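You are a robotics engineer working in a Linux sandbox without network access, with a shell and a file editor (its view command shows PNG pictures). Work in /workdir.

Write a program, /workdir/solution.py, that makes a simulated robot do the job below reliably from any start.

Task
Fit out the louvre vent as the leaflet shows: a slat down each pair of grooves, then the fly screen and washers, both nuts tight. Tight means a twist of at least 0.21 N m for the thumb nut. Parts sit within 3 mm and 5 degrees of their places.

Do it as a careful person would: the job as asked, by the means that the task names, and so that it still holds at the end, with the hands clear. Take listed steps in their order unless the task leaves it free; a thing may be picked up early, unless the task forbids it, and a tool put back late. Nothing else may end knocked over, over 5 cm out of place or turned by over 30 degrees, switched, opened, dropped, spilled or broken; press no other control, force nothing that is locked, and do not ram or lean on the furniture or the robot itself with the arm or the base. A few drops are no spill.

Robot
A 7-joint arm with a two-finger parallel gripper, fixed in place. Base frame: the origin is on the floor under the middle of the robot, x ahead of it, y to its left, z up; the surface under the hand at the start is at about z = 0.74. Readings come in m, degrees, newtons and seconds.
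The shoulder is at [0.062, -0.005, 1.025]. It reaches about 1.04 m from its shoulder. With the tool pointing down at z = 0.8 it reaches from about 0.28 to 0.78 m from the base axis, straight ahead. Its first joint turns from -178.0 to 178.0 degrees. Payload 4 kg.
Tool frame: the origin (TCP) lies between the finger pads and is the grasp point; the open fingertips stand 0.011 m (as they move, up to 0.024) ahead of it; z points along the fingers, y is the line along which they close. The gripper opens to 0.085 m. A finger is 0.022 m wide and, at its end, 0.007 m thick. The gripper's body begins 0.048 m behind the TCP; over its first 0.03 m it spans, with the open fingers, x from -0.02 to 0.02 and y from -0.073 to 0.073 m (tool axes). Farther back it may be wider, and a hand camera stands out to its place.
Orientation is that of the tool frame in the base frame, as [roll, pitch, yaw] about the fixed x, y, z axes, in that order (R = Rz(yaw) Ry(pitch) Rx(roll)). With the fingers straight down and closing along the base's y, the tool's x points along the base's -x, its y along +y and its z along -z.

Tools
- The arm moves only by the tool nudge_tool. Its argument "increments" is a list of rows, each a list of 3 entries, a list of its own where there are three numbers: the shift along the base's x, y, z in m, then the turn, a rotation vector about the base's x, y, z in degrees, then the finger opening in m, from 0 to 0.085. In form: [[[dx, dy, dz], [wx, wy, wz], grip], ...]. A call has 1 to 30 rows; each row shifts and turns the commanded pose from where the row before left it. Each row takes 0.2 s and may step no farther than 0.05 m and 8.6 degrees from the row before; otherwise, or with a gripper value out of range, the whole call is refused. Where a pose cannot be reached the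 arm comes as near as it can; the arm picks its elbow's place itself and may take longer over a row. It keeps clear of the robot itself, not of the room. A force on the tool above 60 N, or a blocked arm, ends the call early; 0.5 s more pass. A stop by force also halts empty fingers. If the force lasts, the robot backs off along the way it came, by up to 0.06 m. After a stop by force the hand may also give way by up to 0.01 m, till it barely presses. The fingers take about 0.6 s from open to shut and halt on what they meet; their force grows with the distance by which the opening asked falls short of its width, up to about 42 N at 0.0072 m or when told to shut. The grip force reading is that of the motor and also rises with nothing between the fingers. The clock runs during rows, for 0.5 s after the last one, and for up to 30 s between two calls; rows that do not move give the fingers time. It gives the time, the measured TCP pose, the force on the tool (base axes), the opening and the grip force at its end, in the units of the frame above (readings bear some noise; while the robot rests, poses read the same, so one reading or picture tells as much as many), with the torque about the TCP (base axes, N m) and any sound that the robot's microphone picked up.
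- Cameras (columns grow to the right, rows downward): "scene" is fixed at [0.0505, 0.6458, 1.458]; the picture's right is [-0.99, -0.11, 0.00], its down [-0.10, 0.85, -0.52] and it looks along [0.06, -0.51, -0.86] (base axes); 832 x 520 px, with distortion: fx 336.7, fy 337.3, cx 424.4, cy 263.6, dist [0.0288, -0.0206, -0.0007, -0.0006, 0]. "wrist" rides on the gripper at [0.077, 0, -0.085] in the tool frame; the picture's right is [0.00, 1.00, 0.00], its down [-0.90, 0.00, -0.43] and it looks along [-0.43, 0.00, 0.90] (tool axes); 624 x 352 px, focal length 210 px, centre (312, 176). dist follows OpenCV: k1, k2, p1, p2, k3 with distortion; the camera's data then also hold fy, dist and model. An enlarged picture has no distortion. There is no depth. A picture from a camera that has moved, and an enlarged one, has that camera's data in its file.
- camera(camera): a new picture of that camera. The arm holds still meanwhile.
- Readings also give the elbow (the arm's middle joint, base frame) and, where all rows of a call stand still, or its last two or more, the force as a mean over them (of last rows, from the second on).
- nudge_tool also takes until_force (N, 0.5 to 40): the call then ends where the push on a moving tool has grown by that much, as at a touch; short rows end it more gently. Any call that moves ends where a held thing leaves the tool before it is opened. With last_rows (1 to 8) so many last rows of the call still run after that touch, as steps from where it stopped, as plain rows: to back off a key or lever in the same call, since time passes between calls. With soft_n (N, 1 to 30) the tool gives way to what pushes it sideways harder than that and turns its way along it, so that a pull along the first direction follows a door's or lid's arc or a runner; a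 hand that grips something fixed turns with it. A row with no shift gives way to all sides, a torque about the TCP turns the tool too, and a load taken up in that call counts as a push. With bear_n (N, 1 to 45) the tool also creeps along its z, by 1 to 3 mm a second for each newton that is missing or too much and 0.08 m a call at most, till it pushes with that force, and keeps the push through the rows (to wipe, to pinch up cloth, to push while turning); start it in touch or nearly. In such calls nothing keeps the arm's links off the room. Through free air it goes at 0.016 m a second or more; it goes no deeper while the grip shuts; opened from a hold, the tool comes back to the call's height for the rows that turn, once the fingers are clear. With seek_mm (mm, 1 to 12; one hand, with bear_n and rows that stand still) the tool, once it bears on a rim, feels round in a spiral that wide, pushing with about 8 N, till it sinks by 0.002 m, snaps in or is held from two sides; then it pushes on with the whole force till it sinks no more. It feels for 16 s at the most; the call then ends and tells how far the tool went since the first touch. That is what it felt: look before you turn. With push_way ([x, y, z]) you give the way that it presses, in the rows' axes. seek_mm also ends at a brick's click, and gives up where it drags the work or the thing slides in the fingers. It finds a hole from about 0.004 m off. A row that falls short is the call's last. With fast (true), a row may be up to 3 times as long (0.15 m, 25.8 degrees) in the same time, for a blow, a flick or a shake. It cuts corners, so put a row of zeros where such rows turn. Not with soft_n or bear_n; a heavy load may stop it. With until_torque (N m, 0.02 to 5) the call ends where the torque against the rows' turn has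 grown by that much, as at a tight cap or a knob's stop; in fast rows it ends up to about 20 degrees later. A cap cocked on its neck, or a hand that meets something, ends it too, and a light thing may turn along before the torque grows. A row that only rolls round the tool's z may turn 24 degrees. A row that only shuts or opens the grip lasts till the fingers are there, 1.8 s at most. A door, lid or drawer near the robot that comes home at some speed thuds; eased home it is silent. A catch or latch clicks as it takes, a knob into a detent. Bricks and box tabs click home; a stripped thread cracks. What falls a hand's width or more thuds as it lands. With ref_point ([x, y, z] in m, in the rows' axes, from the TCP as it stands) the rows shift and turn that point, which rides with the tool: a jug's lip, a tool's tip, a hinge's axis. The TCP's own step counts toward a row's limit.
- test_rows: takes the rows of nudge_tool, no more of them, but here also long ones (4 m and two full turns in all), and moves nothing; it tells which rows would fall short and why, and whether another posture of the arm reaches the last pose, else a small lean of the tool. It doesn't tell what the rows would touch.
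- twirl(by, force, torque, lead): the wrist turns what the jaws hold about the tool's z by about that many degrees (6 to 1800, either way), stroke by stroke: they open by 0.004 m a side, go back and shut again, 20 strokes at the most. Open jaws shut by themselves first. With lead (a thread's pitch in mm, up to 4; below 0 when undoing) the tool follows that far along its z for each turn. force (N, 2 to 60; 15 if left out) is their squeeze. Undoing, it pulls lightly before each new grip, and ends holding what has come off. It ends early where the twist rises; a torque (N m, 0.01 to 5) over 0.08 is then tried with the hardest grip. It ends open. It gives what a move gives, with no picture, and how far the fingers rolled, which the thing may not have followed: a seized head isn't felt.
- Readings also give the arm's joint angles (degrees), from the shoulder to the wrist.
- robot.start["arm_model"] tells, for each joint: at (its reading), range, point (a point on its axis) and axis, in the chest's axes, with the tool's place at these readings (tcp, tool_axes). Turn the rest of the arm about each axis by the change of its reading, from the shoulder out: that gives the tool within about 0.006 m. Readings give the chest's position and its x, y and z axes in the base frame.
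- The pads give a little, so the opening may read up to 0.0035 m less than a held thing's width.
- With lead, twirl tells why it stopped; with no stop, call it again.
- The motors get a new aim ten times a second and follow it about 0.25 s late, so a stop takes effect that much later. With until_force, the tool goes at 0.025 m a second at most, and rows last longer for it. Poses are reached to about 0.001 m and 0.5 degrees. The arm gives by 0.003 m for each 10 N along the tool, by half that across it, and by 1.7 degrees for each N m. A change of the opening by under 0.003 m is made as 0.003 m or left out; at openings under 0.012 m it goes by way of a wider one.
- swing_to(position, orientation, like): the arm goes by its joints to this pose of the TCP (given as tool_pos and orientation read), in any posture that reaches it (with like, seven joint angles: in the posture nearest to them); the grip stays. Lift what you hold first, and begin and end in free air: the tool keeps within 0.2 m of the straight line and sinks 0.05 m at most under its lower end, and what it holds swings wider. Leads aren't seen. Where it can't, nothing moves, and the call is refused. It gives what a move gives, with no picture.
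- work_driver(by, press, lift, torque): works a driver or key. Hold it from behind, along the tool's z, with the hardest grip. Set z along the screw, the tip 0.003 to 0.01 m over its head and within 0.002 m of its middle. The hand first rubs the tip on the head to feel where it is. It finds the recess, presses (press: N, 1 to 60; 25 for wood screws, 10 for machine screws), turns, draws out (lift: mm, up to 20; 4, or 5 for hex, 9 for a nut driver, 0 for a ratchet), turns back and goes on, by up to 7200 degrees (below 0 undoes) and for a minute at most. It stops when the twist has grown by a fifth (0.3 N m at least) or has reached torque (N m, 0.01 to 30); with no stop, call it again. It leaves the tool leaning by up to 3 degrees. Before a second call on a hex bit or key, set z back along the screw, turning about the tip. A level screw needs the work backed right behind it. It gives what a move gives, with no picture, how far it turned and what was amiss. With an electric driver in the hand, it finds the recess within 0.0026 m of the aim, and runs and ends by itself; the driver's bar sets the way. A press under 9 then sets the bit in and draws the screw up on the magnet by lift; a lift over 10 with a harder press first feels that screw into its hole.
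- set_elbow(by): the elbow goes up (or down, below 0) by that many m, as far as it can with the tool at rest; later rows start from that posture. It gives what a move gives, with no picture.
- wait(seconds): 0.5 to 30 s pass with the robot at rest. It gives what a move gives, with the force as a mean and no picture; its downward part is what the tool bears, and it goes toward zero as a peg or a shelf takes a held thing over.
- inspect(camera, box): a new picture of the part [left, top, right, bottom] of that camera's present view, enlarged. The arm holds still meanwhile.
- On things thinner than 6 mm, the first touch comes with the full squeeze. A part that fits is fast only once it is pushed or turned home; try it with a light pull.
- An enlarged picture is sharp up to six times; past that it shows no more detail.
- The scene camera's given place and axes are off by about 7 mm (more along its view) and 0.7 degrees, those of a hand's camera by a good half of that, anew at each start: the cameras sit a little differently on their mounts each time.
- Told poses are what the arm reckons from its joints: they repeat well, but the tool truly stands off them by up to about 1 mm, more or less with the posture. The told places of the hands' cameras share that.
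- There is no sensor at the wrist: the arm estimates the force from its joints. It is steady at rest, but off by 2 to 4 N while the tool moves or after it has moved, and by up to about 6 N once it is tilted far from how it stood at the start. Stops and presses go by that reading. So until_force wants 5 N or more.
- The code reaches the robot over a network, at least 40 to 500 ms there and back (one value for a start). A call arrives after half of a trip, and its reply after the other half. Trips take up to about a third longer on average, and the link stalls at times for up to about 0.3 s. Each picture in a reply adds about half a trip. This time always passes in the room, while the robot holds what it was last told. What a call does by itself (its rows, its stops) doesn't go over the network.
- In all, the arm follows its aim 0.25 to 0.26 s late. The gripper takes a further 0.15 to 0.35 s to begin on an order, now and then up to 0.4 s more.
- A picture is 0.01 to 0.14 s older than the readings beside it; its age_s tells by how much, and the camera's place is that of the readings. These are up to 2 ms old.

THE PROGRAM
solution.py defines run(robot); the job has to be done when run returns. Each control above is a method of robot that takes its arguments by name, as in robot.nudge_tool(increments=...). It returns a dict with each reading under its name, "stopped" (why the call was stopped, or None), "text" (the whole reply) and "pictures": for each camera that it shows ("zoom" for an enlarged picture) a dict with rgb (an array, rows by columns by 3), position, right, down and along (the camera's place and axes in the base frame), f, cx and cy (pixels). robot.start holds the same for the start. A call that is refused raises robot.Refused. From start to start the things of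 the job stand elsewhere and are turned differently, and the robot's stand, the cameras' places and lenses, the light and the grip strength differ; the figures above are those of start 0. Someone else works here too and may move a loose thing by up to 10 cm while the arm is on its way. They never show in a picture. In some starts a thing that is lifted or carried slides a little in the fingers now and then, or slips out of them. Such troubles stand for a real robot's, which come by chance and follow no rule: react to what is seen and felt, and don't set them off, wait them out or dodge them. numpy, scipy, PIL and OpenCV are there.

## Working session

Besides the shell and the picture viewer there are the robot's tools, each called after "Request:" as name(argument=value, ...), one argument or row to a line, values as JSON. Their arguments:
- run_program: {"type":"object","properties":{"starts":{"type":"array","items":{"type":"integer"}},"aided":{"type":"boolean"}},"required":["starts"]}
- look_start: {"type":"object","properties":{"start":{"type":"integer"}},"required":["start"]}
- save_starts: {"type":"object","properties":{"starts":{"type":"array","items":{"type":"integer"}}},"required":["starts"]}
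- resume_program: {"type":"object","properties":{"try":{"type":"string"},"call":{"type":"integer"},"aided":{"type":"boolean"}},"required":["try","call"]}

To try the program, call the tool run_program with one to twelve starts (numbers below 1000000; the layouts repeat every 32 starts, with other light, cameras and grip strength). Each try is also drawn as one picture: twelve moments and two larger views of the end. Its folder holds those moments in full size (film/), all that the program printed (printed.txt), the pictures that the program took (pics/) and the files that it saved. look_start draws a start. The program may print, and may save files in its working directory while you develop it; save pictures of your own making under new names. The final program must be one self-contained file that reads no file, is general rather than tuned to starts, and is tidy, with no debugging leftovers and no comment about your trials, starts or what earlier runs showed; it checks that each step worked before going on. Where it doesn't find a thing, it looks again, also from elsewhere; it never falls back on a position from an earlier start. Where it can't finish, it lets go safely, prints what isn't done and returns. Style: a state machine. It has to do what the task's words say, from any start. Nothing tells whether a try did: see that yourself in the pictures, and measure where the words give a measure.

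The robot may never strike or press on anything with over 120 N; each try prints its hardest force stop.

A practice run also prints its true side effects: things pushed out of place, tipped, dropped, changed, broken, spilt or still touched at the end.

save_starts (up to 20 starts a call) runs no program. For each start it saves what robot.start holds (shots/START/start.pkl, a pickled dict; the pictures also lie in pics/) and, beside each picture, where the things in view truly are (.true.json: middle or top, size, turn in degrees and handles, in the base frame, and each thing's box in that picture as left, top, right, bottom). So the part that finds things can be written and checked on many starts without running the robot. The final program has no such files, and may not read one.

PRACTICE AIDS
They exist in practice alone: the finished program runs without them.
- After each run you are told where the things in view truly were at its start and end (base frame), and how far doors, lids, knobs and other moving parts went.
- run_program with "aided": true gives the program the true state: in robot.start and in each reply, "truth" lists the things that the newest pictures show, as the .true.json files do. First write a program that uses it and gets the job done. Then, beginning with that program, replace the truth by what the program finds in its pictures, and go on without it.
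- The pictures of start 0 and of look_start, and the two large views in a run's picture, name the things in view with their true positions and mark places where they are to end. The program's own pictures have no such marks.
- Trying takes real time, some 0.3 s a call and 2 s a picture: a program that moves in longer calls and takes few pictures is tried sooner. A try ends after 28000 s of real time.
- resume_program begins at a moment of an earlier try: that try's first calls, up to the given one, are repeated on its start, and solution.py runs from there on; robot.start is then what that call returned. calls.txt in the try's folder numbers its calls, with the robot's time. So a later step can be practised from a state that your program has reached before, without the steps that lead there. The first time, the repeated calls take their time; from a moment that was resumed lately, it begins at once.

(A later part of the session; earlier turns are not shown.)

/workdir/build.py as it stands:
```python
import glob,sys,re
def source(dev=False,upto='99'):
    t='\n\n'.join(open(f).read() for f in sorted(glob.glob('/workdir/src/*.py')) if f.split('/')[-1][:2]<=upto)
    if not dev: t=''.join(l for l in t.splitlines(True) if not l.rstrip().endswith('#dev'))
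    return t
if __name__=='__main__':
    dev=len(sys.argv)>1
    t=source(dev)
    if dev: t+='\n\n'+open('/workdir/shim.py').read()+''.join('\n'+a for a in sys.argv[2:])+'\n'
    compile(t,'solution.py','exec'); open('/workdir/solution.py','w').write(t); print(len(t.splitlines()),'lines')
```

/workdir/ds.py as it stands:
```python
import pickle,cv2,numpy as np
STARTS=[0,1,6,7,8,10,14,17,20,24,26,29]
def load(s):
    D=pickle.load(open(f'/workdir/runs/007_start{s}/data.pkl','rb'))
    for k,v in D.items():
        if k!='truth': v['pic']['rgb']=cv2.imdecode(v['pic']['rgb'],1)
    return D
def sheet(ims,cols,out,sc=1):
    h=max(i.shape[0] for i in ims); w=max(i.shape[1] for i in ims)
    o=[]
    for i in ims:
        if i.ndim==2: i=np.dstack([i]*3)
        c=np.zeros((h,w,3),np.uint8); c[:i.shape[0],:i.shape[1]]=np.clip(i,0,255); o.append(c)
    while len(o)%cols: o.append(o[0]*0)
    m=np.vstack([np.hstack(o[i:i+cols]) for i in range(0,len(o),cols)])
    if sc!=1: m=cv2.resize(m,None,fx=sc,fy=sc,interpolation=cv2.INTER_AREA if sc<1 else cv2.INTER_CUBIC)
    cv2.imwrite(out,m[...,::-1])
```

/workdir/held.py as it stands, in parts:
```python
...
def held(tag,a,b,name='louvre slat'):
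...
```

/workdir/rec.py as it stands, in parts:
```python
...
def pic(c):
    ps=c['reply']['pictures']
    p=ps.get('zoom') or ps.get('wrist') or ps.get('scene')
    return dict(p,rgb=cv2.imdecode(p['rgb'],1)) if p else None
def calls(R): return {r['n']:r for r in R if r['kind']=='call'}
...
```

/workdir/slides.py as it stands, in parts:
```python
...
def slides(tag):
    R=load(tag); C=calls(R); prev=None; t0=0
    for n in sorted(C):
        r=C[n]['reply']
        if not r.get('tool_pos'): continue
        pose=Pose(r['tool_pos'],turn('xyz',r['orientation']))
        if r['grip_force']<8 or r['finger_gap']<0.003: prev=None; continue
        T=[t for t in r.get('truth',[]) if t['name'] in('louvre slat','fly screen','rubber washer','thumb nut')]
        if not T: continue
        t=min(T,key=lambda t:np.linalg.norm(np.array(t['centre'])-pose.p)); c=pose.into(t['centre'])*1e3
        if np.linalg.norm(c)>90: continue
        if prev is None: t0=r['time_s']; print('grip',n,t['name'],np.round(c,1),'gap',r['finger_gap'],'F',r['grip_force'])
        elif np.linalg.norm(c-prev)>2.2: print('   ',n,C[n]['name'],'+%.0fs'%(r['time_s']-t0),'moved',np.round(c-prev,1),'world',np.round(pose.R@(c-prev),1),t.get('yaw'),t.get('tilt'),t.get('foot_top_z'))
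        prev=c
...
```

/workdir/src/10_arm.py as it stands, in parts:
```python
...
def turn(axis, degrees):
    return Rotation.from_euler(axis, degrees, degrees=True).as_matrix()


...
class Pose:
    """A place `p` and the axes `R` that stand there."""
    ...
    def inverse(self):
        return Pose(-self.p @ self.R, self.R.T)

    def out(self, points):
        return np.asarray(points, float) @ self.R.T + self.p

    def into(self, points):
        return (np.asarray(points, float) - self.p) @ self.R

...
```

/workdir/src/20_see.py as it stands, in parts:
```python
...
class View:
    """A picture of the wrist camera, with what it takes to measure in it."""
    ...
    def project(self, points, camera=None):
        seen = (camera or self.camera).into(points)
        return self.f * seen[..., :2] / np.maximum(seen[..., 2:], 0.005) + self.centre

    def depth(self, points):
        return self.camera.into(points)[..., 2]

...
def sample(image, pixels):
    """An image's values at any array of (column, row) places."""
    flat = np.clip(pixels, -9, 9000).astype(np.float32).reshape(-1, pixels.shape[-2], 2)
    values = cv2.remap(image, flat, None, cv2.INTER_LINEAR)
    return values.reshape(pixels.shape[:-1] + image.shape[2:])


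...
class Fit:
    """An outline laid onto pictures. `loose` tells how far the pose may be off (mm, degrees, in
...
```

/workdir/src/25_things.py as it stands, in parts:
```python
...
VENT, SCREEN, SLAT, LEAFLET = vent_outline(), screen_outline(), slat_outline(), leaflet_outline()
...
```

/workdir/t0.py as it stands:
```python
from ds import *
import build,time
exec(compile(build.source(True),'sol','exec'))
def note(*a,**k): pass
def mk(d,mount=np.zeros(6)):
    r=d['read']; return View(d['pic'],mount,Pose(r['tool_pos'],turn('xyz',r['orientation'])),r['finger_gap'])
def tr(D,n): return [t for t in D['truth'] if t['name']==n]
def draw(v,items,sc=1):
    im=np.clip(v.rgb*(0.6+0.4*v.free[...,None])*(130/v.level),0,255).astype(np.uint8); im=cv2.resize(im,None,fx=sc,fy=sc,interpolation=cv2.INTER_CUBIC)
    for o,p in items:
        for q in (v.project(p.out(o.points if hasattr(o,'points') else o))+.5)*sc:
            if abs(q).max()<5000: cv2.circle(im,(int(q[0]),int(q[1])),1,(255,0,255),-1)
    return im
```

```bash
cd /workdir && python - <<'E'
import ds,numpy as np,cv2
from t0 import *
ims=[]
for s in ds.STARTS:
    D=ds.load(s)
    if s==0: print(list(D))
    T=tr(D,'louvre slat'); c=np.mean([t['centre'] for t in T],0); best=None
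    for k,d in D.items():
        if k=='truth': continue
        v=mk(d); px=v.project(c); sc=v.f/v.depth(c)
        if 60<px[0]<560 and 20<px[1]<260 and v.depth(c)>0 and (best is None or sc>best[0]): best=(sc,d,px)
    _,d,px=best; x=int(np.clip(px[0]-150,0,324)); im=d['pic']['rgb'][:220,x:x+300].copy(); cv2.putText(im,str(s),(3,15),0,.5,(255,255,0)); ims.append(im)
ds.sheet(ims,4,'v1.png',1.3)
E
```

```text
['survey0', 'survey-45', 'cal0', 'cal1', 'cal2', 'cal3', 'cal4', 'cal6', 'cal7', 'rack', 'rack2', 'parts0.2', 'parts-0.1', 'parts-0.35', 'screen', 'part0', 'part0z', 'part1', 'part1z', 'part2', 'part2z', 'part3', 'part3z', 'truth']
```

View /workdir/v1.png

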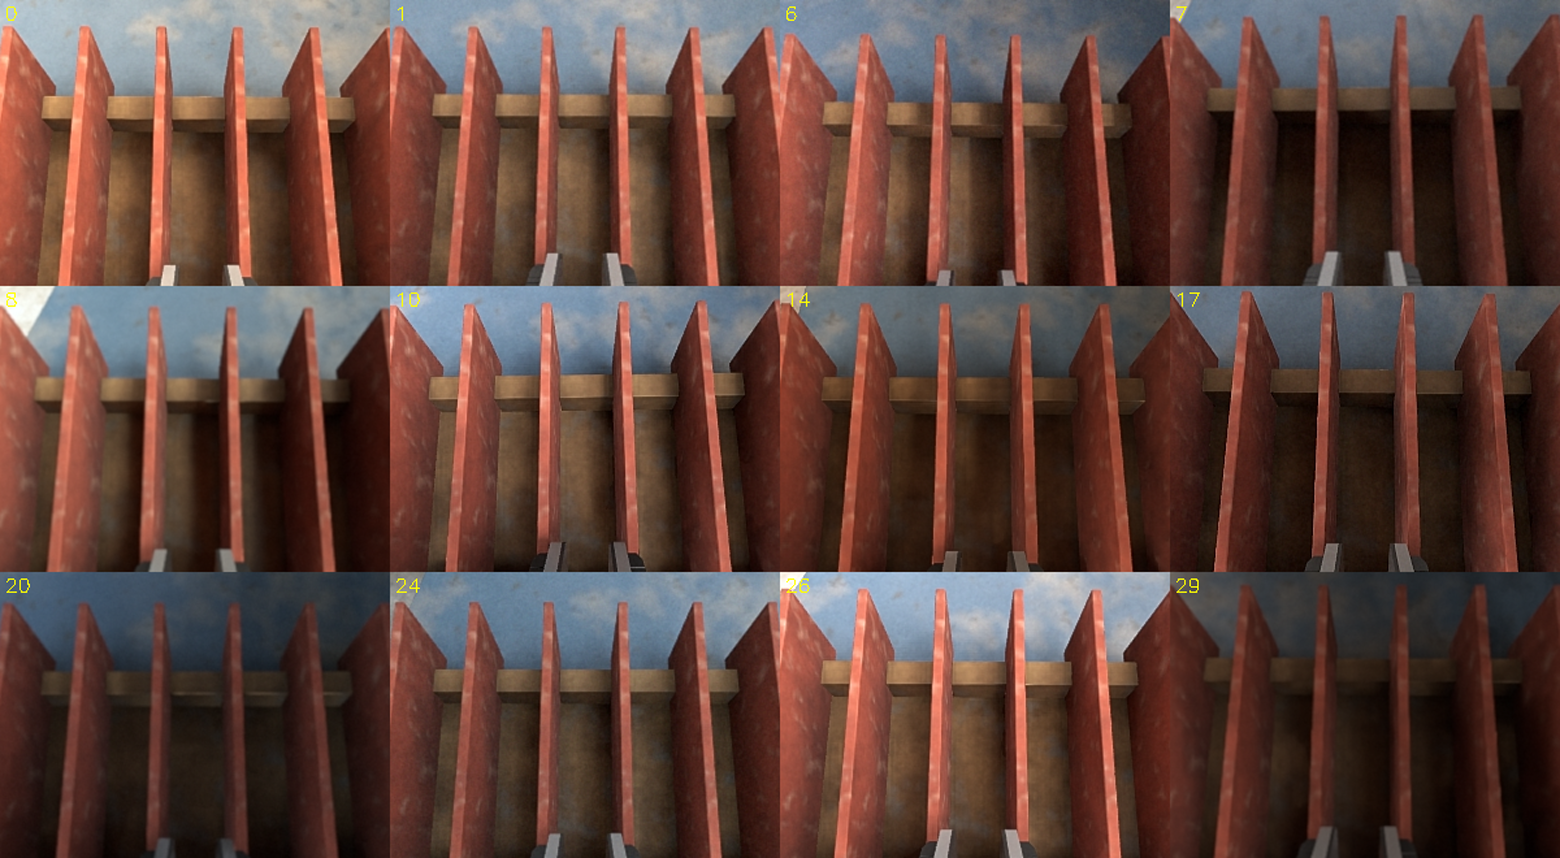

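```bash
cd /workdir && cat > t11.py <<'E'
from rec import *
from scipy.ndimage import gaussian_filter1d as gf
np.set_printoptions(precision=2,suppress=True,linewidth=200)
R=load('010'); C=calls(R)
CAM=Pose([0.0768,0,-0.0847],turn('y',-25.49)@turn('z',90))
F=[r for r in R if r['kind']=='fit' and 'slat_in_hand' in r['text']][1::2]
S=np.arange(0.010,0.115,0.0002)
def view(v):
    p=pic(C[v[0]]); V=View(p,np.zeros(6),Pose([0,0,9]),0.006,0.5); V.camera=Pose(v[1],v[2]); return V
def prof(V,slat,W):
    pts=slat.out(np.stack(np.broadcast_arrays(S[:,None],np.linspace(-.0017,.0017,9),-0.0),-1))
    rgb=sample(V.rgb,V.project(pts)); ok=(abs(V.project(pts)[:,4,1]-176)<172)
    return np.log(rgb.mean(1)+5)@W,ok
for W in ([-1,.5,.5],[0,.5,.5],[-.5,.5,.5]):
  print(W)
  for i,r in enumerate(F):
    a,b=map(view,r['views']); slat=Pose(*r['pose'])
    if i%4==0: held=b.camera.inverse()*slat
    base=b.camera*held; cam=held.inverse().p
    f=Fit([a,b],SLAT,base,(3,1,0,0,0,.5),3).pose; x=base.into(f.p); side=f*Pose([-x[0],0,0])
    end=0.102+x[0]
    p,ok=prof(b,side,W); ok&=(S<end-.003)&(S>0.02)
    hp=np.where(ok,p-gf(p*ok,25)/np.maximum(gf(ok*1.,25),1e-3),0); hp=gf(hp,1.5)
    if i%4==0: ref,rok=hp,ok; end0=end
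    t,th=np.meshgrid(np.arange(-8,14,.1)*1e-3,np.radians(np.arange(-6,6,.1)))
    ray=np.array([end-cam[0],-cam[2]])/cam[2]
    ex,ez=end+t*ray[0],t*ray[1]; s=(end0-S[rok][::2])
    X,Z=ex[...,None]-s*np.cos(th)[...,None],ez[...,None]+s*np.sin(th)[...,None]
    app=cam[0]+(X-cam[0])*cam[2]/(cam[2]-Z)
    g=np.interp(app,S,hp); w=np.interp(app,S,ok*1.); rr=ref[rok][::2]
    ncc=(g*rr).sum(-1)/np.sqrt((g*g).sum(-1)*(w*rr*rr).sum(-1))
    k=np.unravel_index(ncc.argmax(),ncc.shape); T=th[k]
    mid=np.array([ex[k]-end0*np.cos(T),ez[k]+end0*np.sin(T)])
    print(r['n'],'ncc %.3f'%ncc[k],'end %.2f'%((end-end0)*1e3),'top',mid*1e3,'th %.1f'%np.degrees(T),'lower x %.2f'%((mid[0]-0.054*np.sin(T))*1e3),'rms %.3f'%hp[ok].std())
E
python t11.py 2>&1 | grep -v Warn
```

```text
[-1, 0.5, 0.5]
46 ncc 1.000 end 0.00 top [-0. -0.] th -0.0 lower x 0.00 rms 0.053
50 ncc 0.998 end 0.06 top [ 0.06 -0.18] th -0.1 lower x 0.15 rms 0.052
56 ncc 0.959 end 0.25 top [-0.62 -8.36] th -6.0 lower x 5.03 rms 0.045
60 ncc 0.971 end -1.60 top [-0.72 -3.89] th -1.4 lower x 0.60 rms 0.046
87 ncc 1.000 end 0.00 top [0.   0.18] th 0.1 lower x -0.09 rms 0.047
91 ncc 0.994 end -0.01 top [ 0.04 -0.63] th -0.3 lower x 0.32 rms 0.051
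97 ncc 0.994 end -1.25 top [-0.15 -3.01] th -0.4 lower x 0.22 rms 0.047
101 ncc 0.993 end -1.12 top [-0.17 -3.07] th -0.6 lower x 0.40 rms 0.047
133 ncc 1.000 end 0.00 top [0.   0.18] th 0.1 lower x -0.09 rms 0.047
137 ncc 0.999 end -0.02 top [ 0.03 -0.28] th -0.1 lower x 0.12 rms 0.046
146 ncc 0.998 end -0.22 top [0.03 0.92] th 0.8 lower x -0.73 rms 0.046
150 ncc 0.998 end -0.16 top [-0.01  0.95] th 0.7 lower x -0.67 rms 0.046
183 ncc 1.000 end 0.00 top [0.   0.18] th 0.1 lower x -0.09 rms 0.047
187 ncc 0.999 end 0.05 top [ 0.   -0.79] th -0.5 lower x 0.47 rms 0.047
195 ncc 0.998 end -0.05 top [0.01 0.97] th 0.6 lower x -0.56 rms 0.047
199 ncc 0.997 end -0.07 top [-0.02  0.79] th 0.5 lower x -0.49 rms 0.047
245 ncc 1.000 end 0.00 top [0.   0.18] th 0.1 lower x -0.09 rms 0.047
249 ncc 0.998 end -0.00 top [ 0.05 -0.28] th -0.1 lower x 0.14 rms 0.047
259 ncc 0.998 end -0.12 top [0.03 0.41] th 0.4 lower x -0.35 rms 0.046
263 ncc 0.997 end -0.03 top [-0.02  0.71] th 0.4 lower x -0.40 rms 0.046
299 ncc 1.000 end 0.00 top [0.   0.18] th 0.1 lower x -0.09 rms 0.047
303 ncc 0.999 end -0.05 top [-0.05  0.36] th 0.2 lower x -0.24 rms 0.047
310 ncc 0.998 end -0.06 top [-0.05  0.71] th 0.4 lower x -0.43 rms 0.046
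314 ncc 0.998 end -0.08 top [-0.02  0.97] th 0.6 lower x -0.59 rms 0.046
[0, 0.5, 0.5]
46 ncc 1.000 end 0.00 top [-0.12  0.91] th 0.4 lower x -0.50 rms 0.061
50 ncc 0.998 end 0.06 top [-0.12  1.37] th 0.6 lower x -0.69 rms 0.061
56 ncc 0.879 end 0.25 top [-0.43 -8.66] th -6.0 lower x 5.21 rms 0.068
60 ncc 0.960 end -1.60 top [  0.79 -12.8 ] th -5.4 lower x 5.87 rms 0.068
87 ncc 1.000 end 0.00 top [0.   0.36] th 0.2 lower x -0.19 rms 0.064
91 ncc 0.996 end -0.01 top [-0.06  0.46] th 0.2 lower x -0.25 rms 0.063
97 ncc 0.989 end -1.25 top [-0.04 -4.64] th -1.2 lower x 1.09 rms 0.063
101 ncc 0.987 end -1.12 top [-0.1  -4.41] th -1.3 lower x 1.13 rms 0.063
133 ncc 1.000 end 0.00 top [-0.05  0.63] th 0.3 lower x -0.33 rms 0.062
137 ncc 0.995 end -0.02 top [-0.07  0.63] th 0.3 lower x -0.35 rms 0.063
146 ncc 0.997 end -0.22 top [-0.01  1.38] th 1.0 lower x -0.96 rms 0.063
150 ncc 0.997 end -0.16 top [-0.01  1.3 ] th 0.9 lower x -0.85 rms 0.063
183 ncc 1.000 end 0.00 top [-0.05  0.63] th 0.3 lower x -0.33 rms 0.063
187 ncc 0.997 end 0.05 top [ 0.   -0.97] th -0.6 lower x 0.57 rms 0.063
195 ncc 0.995 end -0.05 top [0.01 1.15] th 0.7 lower x -0.65 rms 0.063
199 ncc 0.994 end -0.07 top [-0.01  1.15] th 0.7 lower x -0.67 rms 0.063
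245 ncc 1.000 end 0.00 top [-0.05  0.63] th 0.3 lower x -0.33 rms 0.065
249 ncc 0.996 end -0.00 top [ 0.05 -0.28] th -0.1 lower x 0.14 rms 0.062
259 ncc 0.996 end -0.12 top [0.03 0.59] th 0.5 lower x -0.44 rms 0.062
263 ncc 0.994 end -0.03 top [ 0.07 -0.2 ] th -0.0 lower x 0.07 rms 0.063
299 ncc 1.000 end 0.00 top [-0.05  0.63] th 0.3 lower x -0.33 rms 0.063
303 ncc 0.995 end -0.05 top [-0.05 -0.71] th -0.4 lower x 0.33 rms 0.064
310 ncc 0.995 end -0.06 top [-0.06  0.36] th 0.2 lower x -0.24 rms 0.063
314 ncc 0.995 end -0.08 top [-0.07  0.71] th 0.4 lower x -0.45 rms 0.061
[-0.5, 0.5, 0.5]
46 ncc 1.000 end 0.00 top [-0. -0.] th -0.0 lower x 0.00 rms 0.057
50 ncc 0.998 end 0.06 top [ 0.06 -0.  ] th -0.0 lower x 0.06 rms 0.056
56 ncc 0.941 end 0.25 top [-0.49 -8.56] th -6.0 lower x 5.15 rms 0.053
60 ncc 0.971 end -1.60 top [-0.52 -5.08] th -1.9 lower x 1.28 rms 0.054
87 ncc 1.000 end 0.00 top [-0. -0.] th -0.0 lower x 0.00 rms 0.055
91 ncc 0.996 end -0.01 top [-0.01 -0.18] th -0.1 lower x 0.08 rms 0.057
97 ncc 0.992 end -1.25 top [-0.1  -3.82] th -0.8 lower x 0.66 rms 0.054
101 ncc 0.991 end -1.12 top [-0.16 -3.42] th -0.8 lower x 0.59 rms 0.054
133 ncc 1.000 end 0.00 top [-0. -0.] th -0.0 lower x 0.00 rms 0.054
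137 ncc 0.997 end -0.02 top [-0.02  0.18] th 0.1 lower x -0.12 rms 0.054
146 ncc 0.998 end -0.22 top [-0.01  1.56] th 1.1 lower x -1.05 rms 0.054
150 ncc 0.998 end -0.16 top [-0.01  1.3 ] th 0.9 lower x -0.85 rms 0.054
183 ncc 1.000 end 0.00 top [0.   0.18] th 0.1 lower x -0.09 rms 0.054
187 ncc 0.998 end 0.05 top [ 0.   -0.97] th -0.6 lower x 0.57 rms 0.054
195 ncc 0.996 end -0.05 top [-0.04  1.42] th 0.8 lower x -0.79 rms 0.054
199 ncc 0.996 end -0.07 top [-0.01  0.97] th 0.6 lower x -0.58 rms 0.054
245 ncc 1.000 end 0.00 top [0.   0.18] th 0.1 lower x -0.09 rms 0.056
249 ncc 0.997 end -0.00 top [ 0.05 -0.28] th -0.1 lower x 0.14 rms 0.054
259 ncc 0.997 end -0.12 top [0.03 0.06] th 0.2 lower x -0.16 rms 0.053
263 ncc 0.996 end -0.03 top [0.02 0.08] th 0.1 lower x -0.07 rms 0.054
299 ncc 1.000 end 0.00 top [-0. -0.] th -0.0 lower x 0.00 rms 0.054
303 ncc 0.997 end -0.05 top [-0.05 -0.18] th -0.1 lower x 0.04 rms 0.055
310 ncc 0.997 end -0.06 top [-0.01 -0.28] th -0.1 lower x 0.09 rms 0.054
314 ncc 0.997 end -0.08 top [-0.03  0.61] th 0.4 lower x -0.40 rms 0.053
```

```bash
cd /workdir && python rec.py 010 343 344 345 351 353 354 355 332 329 && echo ok
```

```text
ok
```

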